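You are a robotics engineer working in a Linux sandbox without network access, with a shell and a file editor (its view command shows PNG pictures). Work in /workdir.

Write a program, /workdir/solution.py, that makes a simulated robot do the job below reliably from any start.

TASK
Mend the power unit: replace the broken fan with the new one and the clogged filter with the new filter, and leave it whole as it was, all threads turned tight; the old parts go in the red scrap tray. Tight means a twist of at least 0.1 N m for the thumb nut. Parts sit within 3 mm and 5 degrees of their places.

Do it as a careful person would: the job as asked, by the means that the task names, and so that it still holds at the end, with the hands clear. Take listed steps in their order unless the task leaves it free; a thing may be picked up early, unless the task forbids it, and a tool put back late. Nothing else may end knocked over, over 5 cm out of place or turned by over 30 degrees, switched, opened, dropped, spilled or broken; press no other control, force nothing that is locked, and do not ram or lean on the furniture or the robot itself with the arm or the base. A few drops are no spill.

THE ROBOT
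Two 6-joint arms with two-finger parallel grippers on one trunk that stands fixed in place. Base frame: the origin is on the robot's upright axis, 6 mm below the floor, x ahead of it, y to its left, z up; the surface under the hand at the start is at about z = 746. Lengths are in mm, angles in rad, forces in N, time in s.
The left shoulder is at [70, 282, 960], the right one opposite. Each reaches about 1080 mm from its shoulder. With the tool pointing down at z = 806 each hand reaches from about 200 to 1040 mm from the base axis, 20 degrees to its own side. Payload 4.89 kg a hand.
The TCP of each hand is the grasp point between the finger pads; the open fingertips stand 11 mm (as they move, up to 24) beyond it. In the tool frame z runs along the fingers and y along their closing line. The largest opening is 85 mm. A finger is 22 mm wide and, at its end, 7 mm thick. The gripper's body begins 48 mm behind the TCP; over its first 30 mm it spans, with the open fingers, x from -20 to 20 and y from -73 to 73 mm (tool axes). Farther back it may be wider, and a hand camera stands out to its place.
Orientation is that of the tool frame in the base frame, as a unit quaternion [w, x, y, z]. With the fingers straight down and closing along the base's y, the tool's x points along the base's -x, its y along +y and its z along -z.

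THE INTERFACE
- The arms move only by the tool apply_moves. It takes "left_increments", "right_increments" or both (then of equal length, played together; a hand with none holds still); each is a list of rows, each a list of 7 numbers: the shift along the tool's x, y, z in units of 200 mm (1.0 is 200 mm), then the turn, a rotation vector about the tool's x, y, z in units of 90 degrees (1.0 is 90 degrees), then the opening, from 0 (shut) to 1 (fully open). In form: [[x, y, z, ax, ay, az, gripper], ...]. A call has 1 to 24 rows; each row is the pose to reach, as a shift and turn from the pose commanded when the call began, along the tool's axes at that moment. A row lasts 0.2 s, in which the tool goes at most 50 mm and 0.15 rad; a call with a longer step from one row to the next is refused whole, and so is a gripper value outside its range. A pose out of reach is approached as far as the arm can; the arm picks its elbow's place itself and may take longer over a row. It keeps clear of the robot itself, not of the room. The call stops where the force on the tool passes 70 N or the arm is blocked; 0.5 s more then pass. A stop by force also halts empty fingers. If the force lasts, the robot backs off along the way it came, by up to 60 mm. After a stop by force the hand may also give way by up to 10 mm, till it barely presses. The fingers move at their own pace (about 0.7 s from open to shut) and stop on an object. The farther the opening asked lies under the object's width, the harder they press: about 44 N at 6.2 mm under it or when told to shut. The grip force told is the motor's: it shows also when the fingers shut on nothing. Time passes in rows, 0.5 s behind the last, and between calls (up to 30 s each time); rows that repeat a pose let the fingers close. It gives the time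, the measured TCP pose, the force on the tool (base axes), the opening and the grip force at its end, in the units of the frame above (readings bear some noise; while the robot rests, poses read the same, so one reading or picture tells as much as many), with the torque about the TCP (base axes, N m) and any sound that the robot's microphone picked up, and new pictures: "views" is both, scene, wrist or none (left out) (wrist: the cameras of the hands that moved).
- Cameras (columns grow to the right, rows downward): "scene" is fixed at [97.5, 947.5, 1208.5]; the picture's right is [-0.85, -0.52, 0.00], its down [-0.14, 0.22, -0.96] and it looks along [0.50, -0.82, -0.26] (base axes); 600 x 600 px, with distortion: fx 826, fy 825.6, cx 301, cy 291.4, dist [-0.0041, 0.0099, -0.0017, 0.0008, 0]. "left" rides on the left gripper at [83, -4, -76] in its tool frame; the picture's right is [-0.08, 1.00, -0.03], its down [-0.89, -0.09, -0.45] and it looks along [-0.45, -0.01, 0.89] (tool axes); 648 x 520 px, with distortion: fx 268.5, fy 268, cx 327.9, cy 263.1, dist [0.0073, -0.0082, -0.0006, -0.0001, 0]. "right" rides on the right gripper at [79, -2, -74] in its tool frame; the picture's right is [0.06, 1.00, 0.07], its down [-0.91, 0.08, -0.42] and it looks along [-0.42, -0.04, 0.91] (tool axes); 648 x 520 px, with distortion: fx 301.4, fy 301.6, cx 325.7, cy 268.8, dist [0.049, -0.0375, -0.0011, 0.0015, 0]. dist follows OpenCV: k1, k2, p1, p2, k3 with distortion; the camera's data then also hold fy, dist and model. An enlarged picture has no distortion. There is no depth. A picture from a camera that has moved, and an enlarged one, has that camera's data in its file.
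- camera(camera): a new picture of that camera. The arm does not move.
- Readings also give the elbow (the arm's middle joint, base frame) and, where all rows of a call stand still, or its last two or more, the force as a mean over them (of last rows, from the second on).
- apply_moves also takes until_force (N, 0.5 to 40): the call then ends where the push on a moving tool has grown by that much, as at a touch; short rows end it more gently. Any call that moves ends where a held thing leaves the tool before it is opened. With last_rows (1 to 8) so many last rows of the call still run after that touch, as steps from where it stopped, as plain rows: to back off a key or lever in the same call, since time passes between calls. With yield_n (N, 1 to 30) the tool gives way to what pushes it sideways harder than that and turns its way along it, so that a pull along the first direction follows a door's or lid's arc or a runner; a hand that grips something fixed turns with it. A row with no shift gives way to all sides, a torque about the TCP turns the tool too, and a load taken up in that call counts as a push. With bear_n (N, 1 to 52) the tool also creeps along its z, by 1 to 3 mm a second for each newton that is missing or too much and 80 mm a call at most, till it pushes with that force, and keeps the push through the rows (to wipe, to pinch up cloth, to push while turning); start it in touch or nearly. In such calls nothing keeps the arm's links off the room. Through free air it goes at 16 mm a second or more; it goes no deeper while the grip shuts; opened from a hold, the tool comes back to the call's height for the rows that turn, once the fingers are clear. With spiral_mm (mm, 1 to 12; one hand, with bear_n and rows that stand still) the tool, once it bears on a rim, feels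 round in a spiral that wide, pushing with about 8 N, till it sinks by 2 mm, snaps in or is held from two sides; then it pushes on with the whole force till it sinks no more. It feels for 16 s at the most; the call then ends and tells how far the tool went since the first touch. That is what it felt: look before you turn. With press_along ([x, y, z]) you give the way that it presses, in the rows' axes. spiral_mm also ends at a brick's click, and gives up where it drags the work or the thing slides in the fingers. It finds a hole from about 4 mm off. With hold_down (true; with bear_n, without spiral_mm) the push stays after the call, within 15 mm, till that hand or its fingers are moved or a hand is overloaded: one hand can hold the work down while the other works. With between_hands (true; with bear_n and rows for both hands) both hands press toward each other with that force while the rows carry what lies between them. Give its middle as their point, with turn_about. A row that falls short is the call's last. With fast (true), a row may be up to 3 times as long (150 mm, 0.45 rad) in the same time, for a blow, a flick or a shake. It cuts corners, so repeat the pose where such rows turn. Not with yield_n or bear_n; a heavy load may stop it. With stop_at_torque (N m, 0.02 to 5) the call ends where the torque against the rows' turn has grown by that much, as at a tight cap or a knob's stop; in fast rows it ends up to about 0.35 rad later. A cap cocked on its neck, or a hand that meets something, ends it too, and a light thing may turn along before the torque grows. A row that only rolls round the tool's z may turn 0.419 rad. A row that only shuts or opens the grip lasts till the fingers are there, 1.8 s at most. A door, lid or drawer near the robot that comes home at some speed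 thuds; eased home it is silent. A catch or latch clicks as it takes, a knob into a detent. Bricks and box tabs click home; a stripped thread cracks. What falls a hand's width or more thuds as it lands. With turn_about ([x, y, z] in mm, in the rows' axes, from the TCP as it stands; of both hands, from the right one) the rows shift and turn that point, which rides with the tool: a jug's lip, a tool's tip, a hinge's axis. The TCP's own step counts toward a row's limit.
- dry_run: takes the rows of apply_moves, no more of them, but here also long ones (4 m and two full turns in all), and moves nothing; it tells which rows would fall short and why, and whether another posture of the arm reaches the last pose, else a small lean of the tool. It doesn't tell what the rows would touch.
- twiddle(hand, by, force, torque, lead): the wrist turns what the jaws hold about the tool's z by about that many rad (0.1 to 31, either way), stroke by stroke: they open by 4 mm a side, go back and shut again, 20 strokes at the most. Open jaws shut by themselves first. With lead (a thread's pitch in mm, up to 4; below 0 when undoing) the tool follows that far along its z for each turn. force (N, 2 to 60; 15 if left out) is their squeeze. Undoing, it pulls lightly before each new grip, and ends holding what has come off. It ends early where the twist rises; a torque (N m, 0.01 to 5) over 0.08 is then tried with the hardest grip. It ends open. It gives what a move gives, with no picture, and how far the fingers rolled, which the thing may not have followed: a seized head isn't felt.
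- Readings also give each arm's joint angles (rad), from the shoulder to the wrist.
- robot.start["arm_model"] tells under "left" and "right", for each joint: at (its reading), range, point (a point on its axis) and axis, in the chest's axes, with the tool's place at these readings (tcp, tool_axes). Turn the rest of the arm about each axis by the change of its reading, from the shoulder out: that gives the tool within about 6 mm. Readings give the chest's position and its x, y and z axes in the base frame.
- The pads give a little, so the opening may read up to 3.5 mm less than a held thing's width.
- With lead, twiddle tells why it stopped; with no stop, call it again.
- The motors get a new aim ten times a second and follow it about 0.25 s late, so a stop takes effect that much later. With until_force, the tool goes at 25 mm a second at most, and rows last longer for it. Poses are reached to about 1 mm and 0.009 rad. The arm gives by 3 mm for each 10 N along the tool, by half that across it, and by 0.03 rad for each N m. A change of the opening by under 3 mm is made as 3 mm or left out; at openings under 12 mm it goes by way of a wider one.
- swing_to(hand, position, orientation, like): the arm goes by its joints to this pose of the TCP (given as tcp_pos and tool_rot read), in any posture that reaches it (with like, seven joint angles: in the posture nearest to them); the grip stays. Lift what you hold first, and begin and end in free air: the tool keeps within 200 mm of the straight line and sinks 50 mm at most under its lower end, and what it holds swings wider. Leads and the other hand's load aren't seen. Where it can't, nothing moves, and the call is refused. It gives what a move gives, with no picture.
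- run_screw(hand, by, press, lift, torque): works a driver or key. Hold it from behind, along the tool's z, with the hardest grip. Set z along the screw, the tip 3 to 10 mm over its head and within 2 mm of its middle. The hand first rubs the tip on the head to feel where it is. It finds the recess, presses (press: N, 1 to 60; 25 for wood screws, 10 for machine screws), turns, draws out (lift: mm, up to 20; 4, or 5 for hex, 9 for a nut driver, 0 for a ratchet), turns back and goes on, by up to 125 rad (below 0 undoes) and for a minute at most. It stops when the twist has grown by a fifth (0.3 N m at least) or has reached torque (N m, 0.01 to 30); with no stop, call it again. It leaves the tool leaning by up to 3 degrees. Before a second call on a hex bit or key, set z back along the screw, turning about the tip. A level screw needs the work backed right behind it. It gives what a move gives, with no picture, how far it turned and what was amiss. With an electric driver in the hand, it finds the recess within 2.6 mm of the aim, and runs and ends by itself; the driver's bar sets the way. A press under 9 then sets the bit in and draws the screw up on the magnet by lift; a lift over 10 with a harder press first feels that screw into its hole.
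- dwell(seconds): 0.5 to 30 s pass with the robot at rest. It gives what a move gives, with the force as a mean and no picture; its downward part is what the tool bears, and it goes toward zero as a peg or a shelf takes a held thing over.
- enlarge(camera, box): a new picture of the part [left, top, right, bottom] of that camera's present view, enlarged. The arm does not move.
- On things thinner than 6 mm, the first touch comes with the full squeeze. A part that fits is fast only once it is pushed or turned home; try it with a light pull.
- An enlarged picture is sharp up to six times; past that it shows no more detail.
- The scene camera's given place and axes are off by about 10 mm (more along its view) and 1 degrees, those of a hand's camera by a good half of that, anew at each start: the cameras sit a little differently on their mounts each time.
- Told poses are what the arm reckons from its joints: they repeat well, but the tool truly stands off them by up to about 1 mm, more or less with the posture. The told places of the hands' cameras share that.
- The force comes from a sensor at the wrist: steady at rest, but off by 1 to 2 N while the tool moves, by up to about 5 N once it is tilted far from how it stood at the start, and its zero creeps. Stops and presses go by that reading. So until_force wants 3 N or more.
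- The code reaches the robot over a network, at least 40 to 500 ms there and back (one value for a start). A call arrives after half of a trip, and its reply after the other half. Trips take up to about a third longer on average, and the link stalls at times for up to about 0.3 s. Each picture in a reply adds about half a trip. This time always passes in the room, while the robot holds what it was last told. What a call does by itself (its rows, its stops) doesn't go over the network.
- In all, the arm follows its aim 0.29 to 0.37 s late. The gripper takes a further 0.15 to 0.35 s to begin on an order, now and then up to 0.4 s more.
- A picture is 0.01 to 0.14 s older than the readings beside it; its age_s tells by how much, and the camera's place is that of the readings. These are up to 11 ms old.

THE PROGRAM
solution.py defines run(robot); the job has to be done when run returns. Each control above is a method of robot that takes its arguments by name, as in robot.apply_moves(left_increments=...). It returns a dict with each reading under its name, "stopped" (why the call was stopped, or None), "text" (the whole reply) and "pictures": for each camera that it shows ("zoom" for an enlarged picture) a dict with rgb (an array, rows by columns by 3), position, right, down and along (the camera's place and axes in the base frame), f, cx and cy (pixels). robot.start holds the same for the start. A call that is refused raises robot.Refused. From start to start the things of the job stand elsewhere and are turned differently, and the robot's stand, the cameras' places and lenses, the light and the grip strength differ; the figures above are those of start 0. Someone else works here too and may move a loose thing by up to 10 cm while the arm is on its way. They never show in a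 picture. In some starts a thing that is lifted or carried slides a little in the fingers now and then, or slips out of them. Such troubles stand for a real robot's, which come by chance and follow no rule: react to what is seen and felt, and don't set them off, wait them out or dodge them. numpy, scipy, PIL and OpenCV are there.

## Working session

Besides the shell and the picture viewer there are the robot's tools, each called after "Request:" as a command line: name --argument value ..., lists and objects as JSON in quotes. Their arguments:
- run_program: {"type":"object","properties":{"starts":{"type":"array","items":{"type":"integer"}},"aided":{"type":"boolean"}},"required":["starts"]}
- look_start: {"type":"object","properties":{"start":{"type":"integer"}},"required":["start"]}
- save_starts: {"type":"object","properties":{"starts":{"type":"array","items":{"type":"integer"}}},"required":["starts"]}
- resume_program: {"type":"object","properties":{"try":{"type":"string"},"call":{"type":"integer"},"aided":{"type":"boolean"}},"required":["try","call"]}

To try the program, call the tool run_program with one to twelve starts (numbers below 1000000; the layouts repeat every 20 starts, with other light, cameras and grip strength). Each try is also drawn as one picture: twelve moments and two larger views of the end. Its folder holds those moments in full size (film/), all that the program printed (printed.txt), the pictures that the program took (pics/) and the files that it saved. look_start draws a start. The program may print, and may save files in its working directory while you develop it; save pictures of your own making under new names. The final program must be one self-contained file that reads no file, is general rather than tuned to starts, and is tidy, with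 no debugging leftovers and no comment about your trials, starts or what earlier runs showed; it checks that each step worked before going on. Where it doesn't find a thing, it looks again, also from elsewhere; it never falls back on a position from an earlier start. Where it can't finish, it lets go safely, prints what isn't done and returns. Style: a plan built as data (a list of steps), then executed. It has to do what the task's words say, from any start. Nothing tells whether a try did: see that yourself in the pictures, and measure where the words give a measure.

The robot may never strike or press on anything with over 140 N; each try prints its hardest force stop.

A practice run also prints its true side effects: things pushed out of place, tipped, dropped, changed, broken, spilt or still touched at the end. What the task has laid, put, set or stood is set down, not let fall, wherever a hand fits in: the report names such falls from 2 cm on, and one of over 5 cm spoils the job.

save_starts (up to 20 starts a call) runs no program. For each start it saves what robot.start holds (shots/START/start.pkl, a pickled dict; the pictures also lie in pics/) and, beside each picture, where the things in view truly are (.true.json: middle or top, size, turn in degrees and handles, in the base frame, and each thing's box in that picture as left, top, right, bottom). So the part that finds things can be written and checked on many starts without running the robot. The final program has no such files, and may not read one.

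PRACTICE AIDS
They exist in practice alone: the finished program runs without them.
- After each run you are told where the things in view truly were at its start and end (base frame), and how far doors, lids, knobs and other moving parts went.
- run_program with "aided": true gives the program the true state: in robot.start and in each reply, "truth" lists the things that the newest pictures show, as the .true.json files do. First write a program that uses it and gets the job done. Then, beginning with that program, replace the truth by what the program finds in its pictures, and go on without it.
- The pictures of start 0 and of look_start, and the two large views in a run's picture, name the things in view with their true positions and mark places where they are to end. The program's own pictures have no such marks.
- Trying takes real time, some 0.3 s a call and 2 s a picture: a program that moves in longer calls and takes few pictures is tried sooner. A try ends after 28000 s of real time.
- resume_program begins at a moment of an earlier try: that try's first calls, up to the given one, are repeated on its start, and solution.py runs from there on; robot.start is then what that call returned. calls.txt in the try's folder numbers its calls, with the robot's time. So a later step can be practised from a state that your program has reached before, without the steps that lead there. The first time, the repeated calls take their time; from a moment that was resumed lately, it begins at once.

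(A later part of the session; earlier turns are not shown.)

```bash
cd /workdir && ls && wc -l dev/*.py
```

```text
dev
log.txt
pics
runs
shots
solution.py
start0
    40 dev/base.py
    10 dev/data.py
     4 dev/ed.py
    17 dev/fake.py
    17 dev/fits.py
     9 dev/head.py
     4 dev/lib.py
    13 dev/mont.py
    82 dev/p1_geometry.py
   164 dev/p2_shapes.py
    99 dev/p3_vision.py
   123 dev/p4_fit.py
   181 dev/p5_hand.py
   439 dev/p6_bench.py
   477 dev/p7_job.py
    26 dev/t_cal.py
    19 dev/t_col.py
    41 dev/t_dims.py
    26 dev/t_dims2.py
    21 dev/t_fan.py
    31 dev/t_find.py
    25 dev/t_ins.py
    33 dev/t_nut.py
    15 dev/t_reach.py
    18 dev/x_drop.py
    13 dev/x_flip.py
    67 dev/x_gather.py
    14 dev/x_land.py
    70 dev/x_log.py
    17 dev/x_noise.py
  2115 total
```

```bash
cd /workdir && cat dev/head.py dev/p1_geometry.py dev/p2_shapes.py
```

```text
from collections import namedtuple
from itertools import product

import cv2
import numpy as np
from scipy.ndimage import gaussian_filter1d
from scipy.optimize import least_squares
from scipy.spatial.transform import Rotation

# ---------------------------------------------------------------- geometry

UP = np.array([0.0, 0.0, 1.0])
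QUARTERS = np.arange(4) * np.pi / 2


def shift(x=0.0, y=0.0, z=0.0):
    T = np.eye(4)
    T[:3, 3] = x, y, z
    return T


def turn(x=0.0, y=0.0, z=0.0):
    T = np.eye(4)
    T[:3, :3] = Rotation.from_rotvec([x, y, z]).as_matrix()
    return T


DOWN = turn(y=np.pi)


def inverse(T):
    return np.linalg.inv(T)


def moved(T, points):
    return np.asarray(points, float) @ T[:3, :3].T + T[:3, 3]


def norm(v):
    return np.linalg.norm(v, axis=-1)


def rotvec(T):
    return Rotation.from_matrix(T[:3, :3]).as_rotvec()


def wrapped(angle, period=2 * np.pi):
    return (angle + period / 2) % period - period / 2


def yaw_of(T):
    return np.arctan2(T[1, 0] - T[0, 1], T[0, 0] + T[1, 1])


def tilt_of(T):
    return np.arccos(np.clip(T[2, 2], -1, 1))


def level(position, yaw=0.0):
    return shift(*position) @ turn(z=yaw)


def at_height(T, z):
    return shift(z=z - T[2, 3]) @ T


def grid(*axes):
    return np.stack(np.meshgrid(*axes, indexing="ij"), -1).reshape(-1, len(axes)).astype(float)


def hidden(points, eye, boxes):
    """Which points lie behind one of the boxes (pose, low corner, high corner)."""
    behind = np.zeros(points.shape[:-1], bool)
    for T, low, high in boxes:
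        start = moved(inverse(T), points)
        way = moved(inverse(T), eye) - start + 1e-9
        a, b = (low - start) / way, (high - start) / way
        enter, leave = np.minimum(a, b).max(-1), np.maximum(a, b).min(-1)
        behind |= (enter < leave) & (leave > 0) & (enter < 1)
    return behind


def clearance(points, boxes):
    """Each point's distance from the nearest box; below zero inside one."""
    gaps = []
    for T, low, high in boxes:
        local = moved(inverse(T), points)
        outside = np.maximum(low - local, local - high)
        gaps.append(norm(np.maximum(outside, 0)) + np.minimum(outside.max(1), 0))
    return np.min(gaps, 0)

# ---------------------------------------------------------------- shapes

def edges(points, tangents, face, other_face, contour=False):
    """Edge samples: place, direction, the normals of the two faces that meet there, and
    whether the edge shows only as an outline."""
    columns = [np.broadcast_to(c, np.shape(points)) for c in (points, tangents, face, other_face)]
    return np.column_stack([*columns, np.full(len(points), contour)])


def line(a, b, face=UP, other_face=UP, spacing=2.5, contour=False):
    a, b = np.array(a, float), np.array(b, float)
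    n = max(2, round(norm(b - a) / spacing))
    points = a + np.outer((np.arange(n) + 0.5) / n, b - a)
    return edges(points, (b - a) / norm(b - a), face, other_face, contour)


def outward(angles):
    return np.stack([np.cos(angles), np.sin(angles), np.zeros_like(angles)], -1)


def circle(middle, radius, n, face=UP, solid=False):
    """A circle on a level face; `solid` where it is the end of a cylinder."""
    out = outward((np.arange(n) + 0.5) * 2 * np.pi / n)
    return edges(middle + radius * out, np.cross(UP, out), face, out if solid else face)


def corners_of(x0, x1, y0, y1, z):
    points = np.array([[x0, y0, z], [x1, y0, z], [x1, y1, z], [x0, y1, z]], float)
    return list(zip(points, np.roll(points, -1, 0)))


def rectangle(x0, x1, y0, y1, z):
    return np.vstack([line(a, b) for a, b in corners_of(x0, x1, y0, y1, z)])


def block(x0, x1, y0, y1, height, spacing=2.5, foot=True):
    parts = []
    for a, b in corners_of(x0, x1, y0, y1, 0):
        side = np.cross(b - a, UP) / norm(b - a)
        parts.append(line(a + height * UP, b + height * UP, UP, side, spacing))
        if foot:
            parts.append(line(a, b, -UP, side, spacing))
            parts.append(line(a, a + height * UP, side, np.cross(side, UP), 2 * spacing, True))
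    return np.vstack(parts)


class Shape:
    """What a thing looks like: its edges, its coloured spots, and boxes that it fills."""

    def __init__(self, edge_list, spots=(), boxes=()):
        self.edges = np.vstack(edge_list)
        self.spots = [(tint, np.array(points, float)) for tint, points in spots]
        self.boxes = [(np.array(low, float), np.array(high, float)) for low, high in boxes]

    def changed(self, scale=1.0, offset=(0, 0, 0)):
        rows = self.edges.copy()
        rows[:, :3] = rows[:, :3] * scale + offset
        return Shape([rows], [(tint, p * scale + offset) for tint, p in self.spots],
                     [(a * scale + offset, b * scale + offset) for a, b in self.boxes])

    def __add__(self, other):
        return Shape([self.edges, other.edges], self.spots + other.spots, self.boxes + other.boxes)

    def solids(self, pose):
        return [(pose, low + 0.3, high - 0.3) for low, high in self.boxes]

    def facing(self, pose, eye):
        """Which edge samples are turned toward the eye."""
        way = moved(inverse(pose), eye) - self.edges[:, :3]
        way /= norm(way)[:, None]
        a, b = (way * self.edges[:, 6:9]).sum(1), (way * self.edges[:, 9:12]).sum(1)
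        across = abs((way * self.edges[:, 3:6]).sum(1)) < 0.97
        return np.where(self.edges[:, 12] > 0, a * b < 0, np.maximum(a, b) > 0.1) & across

    def visible(self, pose, view):
        seen = view.sees(moved(pose, self.edges[:, :3]), self.solids(pose))
        return np.flatnonzero(self.facing(pose, view.eye) & seen)


# Proportions of the power unit, for plates 40 wide; the true scale is measured. A part's origin
# is the middle of its underside. The unit's origin is on the table under the middle of the fan.
PLATE_WIDTH, HOLE_OFFSET, FAN_HEIGHT, PLATE_HEIGHT = 40.0, 16.0, 16.0, 6.4
NUT_WIDTH, NUT_HEIGHT, NUT_COLLAR = 12.5, 12.0, 2.35
CASE, CASE_HEIGHT, STUD_TOP = (-33.6, 71.9, -36.75, 36.75), 47.2, 83.2
STUDS = (-HOLE_OFFSET, -HOLE_OFFSET), (HOLE_OFFSET, HOLE_OFFSET)
STACK_TOP = CASE_HEIGHT + FAN_HEIGHT + 2 * PLATE_HEIGHT
USUAL_SCALE = 1.2


def ring(radius, z, n=8):
    return circle([0, 0, z], radius, n)[:, :3]


def hole_places(z):
    return grid([-HOLE_OFFSET, HOLE_OFFSET], [-HOLE_OFFSET, HOLE_OFFSET], [z])


def plate_shape(height, tint):
    half = PLATE_WIDTH / 2
    holes = [circle(place, 1.84, 12, face)
             for z, face in ((0, -UP), (height, UP)) for place in hole_places(z)]
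    rim = np.vstack([grid([-18.5, 18.5], [-11, 11], [0, height]), grid([-half, half], [0], [height / 2])])
    return Shape([block(-half, half, -half, half, height), *holes],
                 [(tint, np.vstack([rim, rim[:, [1, 0, 2]]]))],
                 [([-half, -half, 0], [half, half, height])])


def fan_shape(frame, blades, hub):
    top, diagonals = FAN_HEIGHT, outward(QUARTERS + np.pi / 4)
    struts = [line(2 * out + side * np.cross(UP, out), 12 * out + side * np.cross(UP, out), -UP, -UP)
              for out in diagonals for side in (-1, 1)]
    return plate_shape(top, frame) + Shape(
        [circle([0, 0, top + 0.22], 7.22, 24), circle([0, 0, top], 18.3, 24), *struts],
        [(hub, ring(4, top)), (blades, np.vstack([ring(11, top), 5 * outward(QUARTERS)]))])


def filter_shape(tint):
    faces = 0, PLATE_HEIGHT
    fleece = np.vstack([ring(radius, z) for radius in (4, 11) for z in faces])
    shape = plate_shape(PLATE_HEIGHT, tint)
    shape.spots += [(tint, fleece), ("pit", np.vstack([hole_places(z) for z in faces]))]
    return shape


def guard_shape():
    top = PLATE_HEIGHT
    rings = [circle([0, 0, top], radius + side * 0.73, n)
             for radius, n in ((3.8, 4), (8.6, 12), (13.4, 16)) for side in (-1, 1)]
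    spokes = [edges(grid(*order, [top]), way, UP, UP)
              for along, across in [((-15.6, -11, -6.2, 6.2, 11, 15.6), (-0.8, 0.8))]
              for order, way in (((along, across), [1, 0, 0]), ((across, along), [0, 1, 0]))]
    return plate_shape(top, "orange") + Shape([*rings, *spokes, circle([0, 0, top], 17.42, 24)])


def nut_shape():
    radius, foot, top = NUT_WIDTH / 2, NUT_COLLAR, NUT_HEIGHT
    angles = np.arange(36) * np.pi / 18
    flanks = [line(radius * out + foot * UP, radius * out + top * UP, a, b, contour=True)
              for out, a, b in zip(*(outward(angles + k * np.pi / 36) for k in (0, -1, 1)))]
    out = outward(angles[::2])
    ends = [edges(3.9 * out, np.cross(UP, out), -UP, (out - UP) / np.sqrt(2)),
            circle([0, 0, foot], radius, 28, -UP, solid=True), circle([0, 0, 0], 1.7, 14, -UP),
            circle([0, 0, top], radius, 28, UP, solid=True), circle([0, 0, top], 1.7, 14)]
    return Shape(flanks + ends, [("yellow", np.vstack([ring(4, top - 1), ring(4, top / 2)]))])


def unit_shape(stack_top):
    """The case with its labels; what is stacked on it only hides things."""
    top, (x0, x1, y0, y1), half = CASE_HEIGHT, CASE, PLATE_WIDTH / 2 + 1
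    labels = [rectangle(28.8, 67.2, *span, top + 0.35) for span in ((-8, 27.2), (-30.4, -14.4))]
    vent = [circle([0, 0, top], 17.6, 32)] if stack_top <= top else []
    return Shape([block(*CASE, top, spacing=4, foot=False), *labels, *vent],
                 [("yellow", grid(np.arange(33, 67, 6), [-27, -18], [top + 1]))],
                 [([x0, y0, 0], [x1, y1, top]), ([-half, -half, 0], [half, half, stack_top])])


def whole_unit_shape():
    shape = unit_shape(STACK_TOP - PLATE_HEIGHT - 1)
    shape += guard_shape().changed(offset=[0, 0, STACK_TOP - PLATE_HEIGHT])
    nut = Shape([nut_shape().edges], boxes=[([-4.6, -4.6, 0], [4.6, 4.6, NUT_HEIGHT])])
    for stud in STUDS:
        shape += nut.changed(offset=[*stud, STACK_TOP + 0.4])
    return shape
```

```bash
cd /workdir && cat dev/p7_job.py
```

```text
# ---------------------------------------------------------------- the work

THREAD_PITCH, NUT_SQUEEZE, NUT_TORQUE = 0.7, 20.0, 0.18
LONGEST_DRAW = 42.0
STEEPEST = 0.55


class Repair(Bench):
    """The steps of the repair. Each one starts from what it finds, so it can be run again."""

    def __init__(self, robot):
        super().__init__(robot)
        self.drawn = 0.0

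    # ------------------------------------------------ choosing grips

    def awkwardness(self, hand, tool, opening, obstacles):
        """How ill a pose suits a hand; infinite where it is out of reach or hits something."""
        spare = min(hand.spare_reach(tool), hand.spare_reach(shift(z=45) @ tool))
        forearm = hand.shoulder[2] + hand.wrist(tool)[1] - self.table
        leans_back = tool[0, 3] - 285 * tool[0, 2] > max(tool[0, 3] + 125, self.unit[0, 3] + 60)
        if (spare < 4 or forearm < 125 or leans_back or abs(heading(tool)) > 2.1
                or tilt_of(tool @ DOWN) > 1.12):
            return np.inf
        fingers, body = (clearance(moved(tool, points), obstacles).min()
                         for points in hand.outline(opening))
        if fingers < 0.2 or body < 2:
            return np.inf
        return (heading(tool) ** 2 / 2 + 2 * ramp(spare, 60, 0) + 6 * ramp(body, 25, 0)
                + 5 * ramp(tool[0, 2], -0.3, -0.9) + ramp(hand.side * tool[1, 3], -50, -300)
                + 0.3 * (hand is not self.hand))

    def best_goal(self, hand, thing, in_tool, goals, drop=0.0):
        """Of the poses at which a part would be at one of its goals: the handiest one's cost, and
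        that pose. The part may be let go `drop` mm above it."""
        obstacles = self.obstacles(thing)
        poses = [goal @ spin for goal in goals for spin in thing.turns()]
        costs = [self.awkwardness(hand, shift(z=drop) @ pose @ inverse(in_tool),
                                  thing.span(in_tool[1, :3]) + 10, obstacles) for pose in poses]
        return min(costs), poses[int(np.argmin(costs))]

    def clutter(self, thing, tool, opening):
        """How likely the fingertips are to meet something unknown beside a part."""
        blocked = sum(abs(tool[:3, 1] @ old[:3, 1]) > 0.9 and norm((tool - old)[:3, 3]) < 20
                      for old in thing.blocked_grips)
        view = thing.surroundings
        if not view:
            return blocked
        ys = opening / 2 + np.arange(0, 9, 2)
        tips = moved(tool, grid(np.arange(-12, 13, 3), [*-ys, *ys], [tip_depth(opening)]))
        ground = np.median(view.colours(thing.middle + ring(opening / 2 + 16, 0, 40)), 0)
        return blocked + 3 * (norm(view.colours(tips) - ground) > 0.27 * norm(ground)).mean()

    def grips(self, thing):
        """Poses of the tool in an upright part's frame that hold it from above, with their costs."""
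        return [(25 * abs(pitch), spin @ shift(z=thing.margin + 11 * abs(np.sin(pitch)))
                 @ turn(y=pitch) @ DOWN @ shift(z=-tip_depth(thing.width)))
                for pitch in (0, -0.15, 0.15, -0.3, 0.3, -0.5, 0.5) for spin in thing.turns()]

    def turning_grips(self, thing, goal):
        """Grips of a fallen part, as deep as the table allows where it lies and at its goal."""
        grips, goals = [], [goal @ spin for spin in thing.turns()]
        for spin, pitch in product(thing.turns(), np.radians(np.arange(-180, 180, 15))):
            grip, depths = shift(z=thing.height / 2) @ spin @ turn(y=pitch) @ DOWN, [8.0]
            goal = min(goals, key=lambda pose: abs((pose @ grip)[2, 1]) + (pose @ grip)[2, 2])
            for pose, gap in ((thing.pose, 1.2), (goal, -3.5 if thing.is_nut else 0.0)):
                across, sideways, along, middle = (pose @ grip)[2]
                if along > -0.45 or abs(sideways) > 0.3:
                    break
                depths.append((middle - thing.lowest(pose) - gap - 11 * abs(across)) / -along)
            if len(depths) == 3 and min(depths) > 6.5 - thing.width / 2:
                cost = 2 * tilt_of(thing.pose @ grip @ DOWN)
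                grips.append((cost, grip @ shift(z=min(depths) - tip_depth(thing.width))))
        return grips

    def loose_grips(self, thing):
        """Grips from above in any direction, square to a part's sides or not, for one in a corner."""
        x, y, z = thing.middle
        side = min(thing.pose[:3, :2].T, key=lambda axis: abs(axis[2]))
        grips = []
        for yaw, pitch, offset in product(np.arctan2(side[1], side[0]) + np.arange(24) * np.pi / 12,
                                          (0, -0.25, 0.25, -0.45, 0.45), (0, -0.3, 0.3, -0.5, 0.5)):
            tip = max(z - 8, thing.lowest(thing.pose) + 1.2 + 11 * abs(np.sin(pitch)))
            grip = (inverse(thing.pose) @ level([x, y, tip], yaw) @ shift(x=offset * thing.width)
                    @ turn(y=pitch) @ DOWN)
            span = thing.span(grip[:3, 1])
            grips.append((10 * abs(span / thing.width - 1) + 3 * abs(pitch) + 3 * abs(offset),
                          grip @ shift(z=-tip_depth(min(span, thing.width)))))
        return grips

    def choose_grip(self, thing, goals, grips, drop=0.0):
        """The hand and the grip that suit both where a part is and where it goes, or None."""
        obstacles, best, least = self.obstacles(thing), None, np.inf
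        for (cost, grip), hand in product(sorted(grips, key=lambda grip: grip[0]), self.hands):
            tool, opening = thing.pose @ grip, thing.span(grip[:3, 1]) + 12
            if cost < least:
                cost += self.awkwardness(hand, tool, opening, obstacles)
            if cost < least:
                cost += 8 * self.clutter(thing, tool, opening)
                cost += self.best_goal(hand, thing, inverse(grip), goals, drop)[0]
            if cost < least:
                best, least = (hand, grip), cost
        return best

    # ------------------------------------------------ picking up and setting down

    def reach_for(self, thing, hand, grip):
        """Brings the open fingers round a part."""
        self.use(hand)
        if self.is_on_studs(thing):
            self.visit_unit()
        planned, span = thing.pose, thing.span(grip[:3, 1])
        hand.opening = min(span + 24, FULL_OPENING)
        self.travel(planned @ grip @ shift(z=-45))
        hand.creep(hand.within_reach(planned @ grip @ shift(z=-45)))
        self.measure(thing)
        if thing.is_nut:
            thing.pose = thing.pose @ turn(z=yaw_of(inverse(thing.pose) @ planned))
        tool = thing.pose @ grip
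        hand.opening = min(span + 12, FULL_OPENING)
        touched = (hand.move(tool @ shift(z=-min(thing.span(grip[:3, 2]) + 12, 40)), pace=10, touch=6)
                   or hand.move(tool @ shift(z=-5), pace=3, touch=5)
                   or hand.move(tool, pace=1.5, touch=4))
        if touched and norm(hand.position - tool[:3, 3]) > 1.5:
            thing.blocked_grips.append(tool)
            raise Trouble(f"something is in the way of the fingers at the {thing.name}")

    def pick_up(self, thing, hand, grip):
        """Takes a part from where it is, off its stud or thread too, and lifts it clear."""
        self.reach_for(thing, hand, grip)
        mounted = self.is_on_studs(thing)
        if mounted and thing.is_nut:
            self.unscrew(thing)
        elif hand.close_on(thing.width, thing.span(grip[:3, 1])):
            hand.take(thing)
        else:
            thing.lost = True
            raise Trouble(f"the fingers missed the {thing.name}")
        thing.surroundings, thing.blocked_grips = None, []
        clear = self.on_unit(z=STUD_TOP)[2, 3] + 5 - thing.pose[2, 3] if mounted else 12
        if hand.move(shift(z=max(clear, 3)) @ hand.pose, pace=4, touch=8):
            raise Trouble(f"the {thing.name} is caught on something")

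    def set_right(self, thing):
        """Lays a fallen part on a free place, a quarter turn nearer to upright where a hand can do
        that, or else with its top toward the robot."""
        def goals_at(tilt, yaws):
            return [thing.rested(place, turn(z=yaw) @ turn(y=tilt)) for yaw in (yaws if tilt else yaws[:3])]

        place, choice = self.free_place(thing), None
        tilt = np.ceil((tilt_of(thing.pose) - STEEPEST) / (np.pi / 2)) * np.pi / 2
        if tilt:
            goals = goals_at(tilt - np.pi / 2, np.arange(12) * np.pi / 6)
            choice = self.choose_grip(thing, goals, self.turning_grips(thing, goals[0]), 5)
        if not choice:
            goals = goals_at(tilt, [np.pi, 2.2, -2.2])
            choice = self.choose_grip(thing, goals, self.loose_grips(thing), 5)
        if not choice:
            thing.lost = True
            raise Trouble(f"no hand can get at the {thing.name}")
        self.pick_up(thing, *choice)
        self.set_down(goals)

    def fetch(self, thing, goals):
        """Picks a part up so that it can be put at one of its goals."""
        for _ in range(7):
            choice = tilt_of(thing.pose) < STEEPEST and self.choose_grip(thing, goals, self.grips(thing))
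            if choice:
                self.pick_up(thing, *choice)
                return
            self.set_right(thing)
        raise Trouble(f"the {thing.name} doesn't come upright")

    def unscrew(self, nut):
        hand = self.hand
        depth = (inverse(hand.pose) @ nut.pose)[2, 3]
        for squeeze in 4 * [NUT_SQUEEZE] + 4 * [2 * NUT_SQUEEZE]:
            hand.twiddle(by=-31, lead=-THREAD_PITCH, force=squeeze)
            if hand.squeeze > 5 and abs(hand.width - nut.width) < 3.6:
                nut.pose = hand.pose @ shift(z=depth) @ DOWN
                hand.take(nut)
                return
        nut.lost = True
        raise Trouble(f"the {nut.name} doesn't come off")

    def aim(self, goals):
        """The handiest of the held part's goals; None where none can be reached."""
        cost, goal = self.best_goal(self.hand, self.hand.load, self.hand.load_in_tool, goals, 5)
        return goal if cost < np.inf else None

    def aim_anyhow(self, goals):
        """A goal, or else the pose in which the part comes down on one with the tool upright."""
        goal, thing = self.aim(goals), self.hand.load
        if goal is not None:
            return goal
        pose = shift(*goals[0][:3, 3]) @ DOWN @ self.hand.load_in_tool
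        return shift(z=goals[0][2, 3] - thing.lowest(pose)) @ pose

    def tool_for(self, goal, above=0.0):
        return shift(z=above) @ goal @ inverse(self.hand.load_in_tool)

    def back_off(self):
        hand = self.hand
        hand.let_go()
        hand.move(hand.within_reach(hand.pose @ shift(z=-45)), pace=12)

    def set_down(self, goals):
        """Lowers the held part at one of its goals till it touches, and measures where it lies."""
        hand, thing = self.hand, self.hand.load
        self.travel(self.tool_for(self.aim_anyhow(goals)))
        hand.creep(self.tool_for(self.aim_anyhow(goals), 40))
        self.measure_load()
        goal = self.aim_anyhow(goals)
        hand.creep(self.tool_for(goal, 30))
        touched = (hand.move(self.tool_for(goal, 6), pace=5, touch=4)
                   or hand.move(self.tool_for(goal, -10), pace=1.2, touch=3.5))
        if not touched or thing.pose[2, 3] > goal[2, 3] + 7:
            raise Trouble(f"the {thing.name} doesn't come to rest at its place")
        thing.pose = goal
        self.back_off()
        try:
            self.measure(thing)
        except Trouble:
            self.find(thing)

    def table_goals(self, thing):
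        return [level(self.free_place(thing), yaw) for yaw in (0, 0.5, 1.0)]

    def tray_goals(self, thing):
        floor = at_height(self.tray, self.table + TRAY_FLOOR)
        goals = [floor @ shift(x=side * self.tray_size[0] * 0.215) for side in (-1, 1)]
        others = [other.middle for other in self.placed(thing)] + [self.unit_middle()]
        room = [norm((others - goal[:3, 3])[:, :2]).min() for goal in goals]
        return [goal for goal, gap in zip(goals, room) if gap >= min(max(room), 1.45 * thing.width)]

    def stud_tips(self, thing):
        """The held part's pose at the tips of the studs."""
        goal = self.aim([self.on_unit(*thing.seat)])
        if goal is None:
            raise Trouble(f"the {thing.name} can't be fitted as it is held")
        return at_height(goal, self.on_unit(z=STUD_TOP)[2, 3])

    def put_on_studs(self, depth):
        """Lowers the held part over the studs by `depth` mm. Where it lands on their tips, it is
        lifted, measured anew and tried a step to the side."""
        hand, thing = self.hand, self.hand.load
        self.travel(self.tool_for(self.stud_tips(thing)))
        for step in 0.7 * np.array([(0, 0), (0, 0), (0, 0), (1, 0), (-1, 0), (0, 1), (0, -1)]):
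            hand.creep(self.tool_for(self.stud_tips(thing), 14))
            self.track_unit()
            allowed = (2.0, 0.06) if thing.is_nut else (9.0, 0.25)
            if not self.measure_load() or np.greater(hand.slide(), allowed).any():
                raise Trouble(f"the {thing.name} has slid in the fingers")
            goal = shift(*step) @ self.stud_tips(thing)
            hand.move(self.tool_for(goal, 6), pace=1.5, touch=3.5)
            for push in (4, 8):
                hand.move(self.tool_for(goal, -depth), pace=0.8, touch=push)
                if thing.pose[2, 3] < goal[2, 3] - 2.8:
                    return
            hand.move(shift(z=6) @ hand.pose, pace=4)
        raise Trouble(f"the {thing.name} doesn't go over the studs")

    def slide_unit(self, way):
        """Slides the whole unit along the base's x, held by the sides of guard and filter."""
        self.use_nearest(self.on_unit()[:3, 3], loyalty=0)
        self.visit_unit()
        hand, width = self.hand, PLATE_WIDTH * self.scale
        place = self.on_unit(z=STACK_TOP - 1.7 * PLATE_HEIGHT)[:3, 3]
        tool = level(place, wrapped(yaw_of(self.unit), np.pi / 2)) @ DOWN @ shift(z=-tip_depth(width))
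        hand.creep(hand.within_reach(tool @ shift(x=25, z=-55)))
        hand.creep(tool)
        if not hand.close_on(width):
            raise Trouble("the fingers missed the power unit")
        start = hand.pose
        blocked = hand.move(shift(x=way) @ start, pace=3, touch=28)
        self.drawn -= hand.position[0] - start[0, 3]
        self.unit_is_at(shift(*(hand.position - start[:3, 3])[:2]) @ self.unit)
        hand.set_opening(FULL_OPENING)
        hand.creep(hand.within_reach(hand.pose @ shift(x=25, z=-55)))
        self.visit_unit()
        if blocked:
            raise Trouble("the power unit doesn't slide")

    # ------------------------------------------------ the steps

    def located(self, name):
        thing = self.things[name]
        if thing.lost:
            self.find(thing)
        return thing

    def survey(self):
        """Finds the unit, calibrates both cameras on it, and finds the tray and the new parts."""
        if not self.things:
            self.find_unit()
            self.map_room()
            scales = []
            for hand in sorted(self.hands, key=lambda hand: hand is not self.hand):
                self.use(hand)
                scales.append(self.calibrate_camera())
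            self.scale = float(np.mean(scales))
            for name, part in PARTS.items():
                thing = self.things[name] = Thing(name, part, self.scale)
                if not name.startswith("new"):
                    thing.pose, thing.lost = self.on_unit(*part.seat), False
        self.find_tray()
        for name in PARTS:
            self.located(name)

    def bring_within_reach(self):
        """Draws the unit a little nearer where the far nut lies at the arms' full stretch."""
        spare = min(max(hand.spare_reach(shift(z=27) @ self.on_unit(*stud, STACK_TOP) @ DOWN)
                        for hand in self.hands) for stud in STUDS)
        way = min(42 - spare, LONGEST_DRAW - self.drawn)
        if spare < 25 and way > 4:
            self.slide_unit(-way)

    def put_unit_back(self):
        if self.drawn > 4:
            self.slide_unit(self.drawn)

    def lay_aside(self, name):
        thing = self.located(name)
        if thing.middle[2] > self.table + TRAY_RIM:
            self.fetch(thing, self.table_goals(thing))
            self.set_down(self.table_goals(thing))

    def is_scrapped(self, name):
        self.find_tray()
        thing = self.located(name)
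        return (self.is_over_tray(thing.middle, thing.width / 2)
                and thing.middle[2] < self.table + TRAY_RIM + 3)

    def scrap(self, name):
        if not self.is_scrapped(name):
            thing = self.things[name]
            self.fetch(thing, self.tray_goals(thing))
            self.set_down(self.tray_goals(thing))
            if not self.is_scrapped(name):
                raise Trouble(f"the {name} isn't in the scrap tray")

    def is_seated(self, thing):
        return self.is_on_studs(thing) and abs(thing.pose[2, 3] - self.on_unit(*thing.seat)[2, 3]) < 1.8

    def mount(self, name):
        thing = self.located(name)
        if self.is_seated(thing):
            return
        self.fetch(thing, [self.on_unit(*thing.seat)])
        self.put_on_studs(5)
        hand, height = self.hand, self.on_unit(*thing.seat)[2, 3]
        for push in (5, 10, 15):
            hand.move(shift(z=height - thing.pose[2, 3] - 4) @ hand.pose, pace=2, touch=push)
            if thing.pose[2, 3] < height + 3:
                break
        else:
            raise Trouble(f"the {name} jams on the studs")
        self.back_off()
        self.track_unit()
        self.measure(thing)
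        if not self.is_seated(thing):
            raise Trouble(f"the {name} isn't in its seat")

    def screw_on(self, name):
        nut = self.located(name)
        self.fetch(nut, [self.on_unit(*nut.seat)])
        self.put_on_studs(8)
        hand = self.hand
        centred = level([*self.on_unit(*nut.seat)[:2, 3], hand.position[2]], heading(hand.pose)) @ DOWN
        if norm(centred[:3, 3] - hand.position) > 0.8 or tilt_of(hand.pose @ DOWN) > 0.015:
            self.back_off()
            hand.creep(shift(z=20) @ centred)
            hand.creep(centred)
        for _ in range(7):
            stopped = hand.twiddle(by=31, lead=THREAD_PITCH, force=NUT_SQUEEZE, torque=NUT_TORQUE)
            if stopped:
                break
        nut.pose = self.on_unit(*nut.seat)
        self.back_off()
        self.visit_unit()
        self.measure(nut)
        if "torque" not in stopped or not self.is_seated(nut):
            raise Trouble(f"the {name} doesn't get tight on the guard")

    def withdraw(self):
        for hand in sorted(self.hands, key=lambda hand: hand is not self.hand):
            self.rest(hand)

    # ------------------------------------------------ after a trouble

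    def free_hand(self):
        hand = self.hand
        if hand.load:
            self.map_room()
            self.set_down(self.table_goals(hand.load))
        elif hand.position[2] < self.travel_height - 5:
            self.back_off()

    def recover(self):
        """Frees the hand, and looks anew where the unit and the tray are."""
        self.free_hand()
        if self.things:
            self.find_unit()
            self.visit_unit()
            self.map_room()
            self.find_tray()

    def lower_load(self):
        """Lets go of what is still held, on whatever lies below it."""
        if self.hand.load:
            self.hand.move(at_height(self.hand.pose, self.table), pace=4, touch=4)
            self.back_off()

    def give_up(self, troubles):
        for action in (self.free_hand, self.lower_load, self.withdraw):
            try:
                action()
            except troubles as trouble:
                print(f"letting go: {trouble}")


# The tilts at which a part may rest, by kind. Guard and filters are alike on both faces.
THIN = [(0, 0.22, 0.42), (0.9, 0.65, 1.15), (np.pi / 2,)]
THICK = THIN + [(np.pi, 2.85), (2.25, 2.5, 2.0)]
ROUND = [(0, 0.3), (np.pi / 2,), (np.pi,)]

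Part = namedtuple("Part", "shape seat width height margin tilts")
FAN, FAN_SEAT = (PLATE_WIDTH, FAN_HEIGHT, 4.0, THICK), (0, 0, CASE_HEIGHT)
PLATE, FILTER_SEAT = (PLATE_WIDTH, PLATE_HEIGHT, 1.4, THIN), (0, 0, CASE_HEIGHT + FAN_HEIGHT)
NUT = NUT_WIDTH, NUT_HEIGHT, 2.5, ROUND
PARTS = {
    "broken fan": Part(fan_shape("brown", "black", "brown"), FAN_SEAT, *FAN),
    "clogged filter": Part(filter_shape("brown"), FILTER_SEAT, *PLATE),
    "fan guard": Part(guard_shape(), (0, 0, STACK_TOP - PLATE_HEIGHT), *PLATE),
    "near thumb nut": Part(nut_shape(), (*STUDS[0], STACK_TOP), *NUT),
    "far thumb nut": Part(nut_shape(), (*STUDS[1], STACK_TOP), *NUT),
    "new fan": Part(fan_shape("black", "blue", "white"), FAN_SEAT, *FAN),
    "new filter": Part(filter_shape("white"), FILTER_SEAT, *PLATE),
}

PLAN = [
    ("look over the bench", Repair.survey),
    ("have the power unit within reach", Repair.bring_within_reach),
    ("take off the near thumb nut", Repair.lay_aside, "near thumb nut"),
    ("take off the far thumb nut", Repair.lay_aside, "far thumb nut"),
    ("take off the fan guard", Repair.lay_aside, "fan guard"),
    ("put the clogged filter in the scrap tray", Repair.scrap, "clogged filter"),
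    ("put the broken fan in the scrap tray", Repair.scrap, "broken fan"),
    ("fit the new fan", Repair.mount, "new fan"),
    ("fit the new filter", Repair.mount, "new filter"),
    ("fit the fan guard", Repair.mount, "fan guard"),
    ("screw on the far thumb nut", Repair.screw_on, "far thumb nut"),
    ("screw on the near thumb nut", Repair.screw_on, "near thumb nut"),
    ("have the power unit where it stood", Repair.put_unit_back),
    ("see that the clogged filter is still in the scrap tray", Repair.scrap, "clogged filter"),
    ("see that the broken fan is still in the scrap tray", Repair.scrap, "broken fan"),
    ("take the hands clear", Repair.withdraw),
]
TRIES = 5


def run(robot):
    job, troubles = Repair(robot), (Trouble, robot.Refused)
    for number, (title, action, *arguments) in enumerate(PLAN):
        for attempt in range(TRIES):
            try:
                if attempt:
                    job.recover()
                action(job, *arguments)
                break
            except troubles as trouble:
                print(f"{title}: {trouble}")
        else:
            job.give_up(troubles)
            print("Not done:", "; ".join(step[0] for step in PLAN[number:]))
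            return
    print("The power unit is mended.")
```

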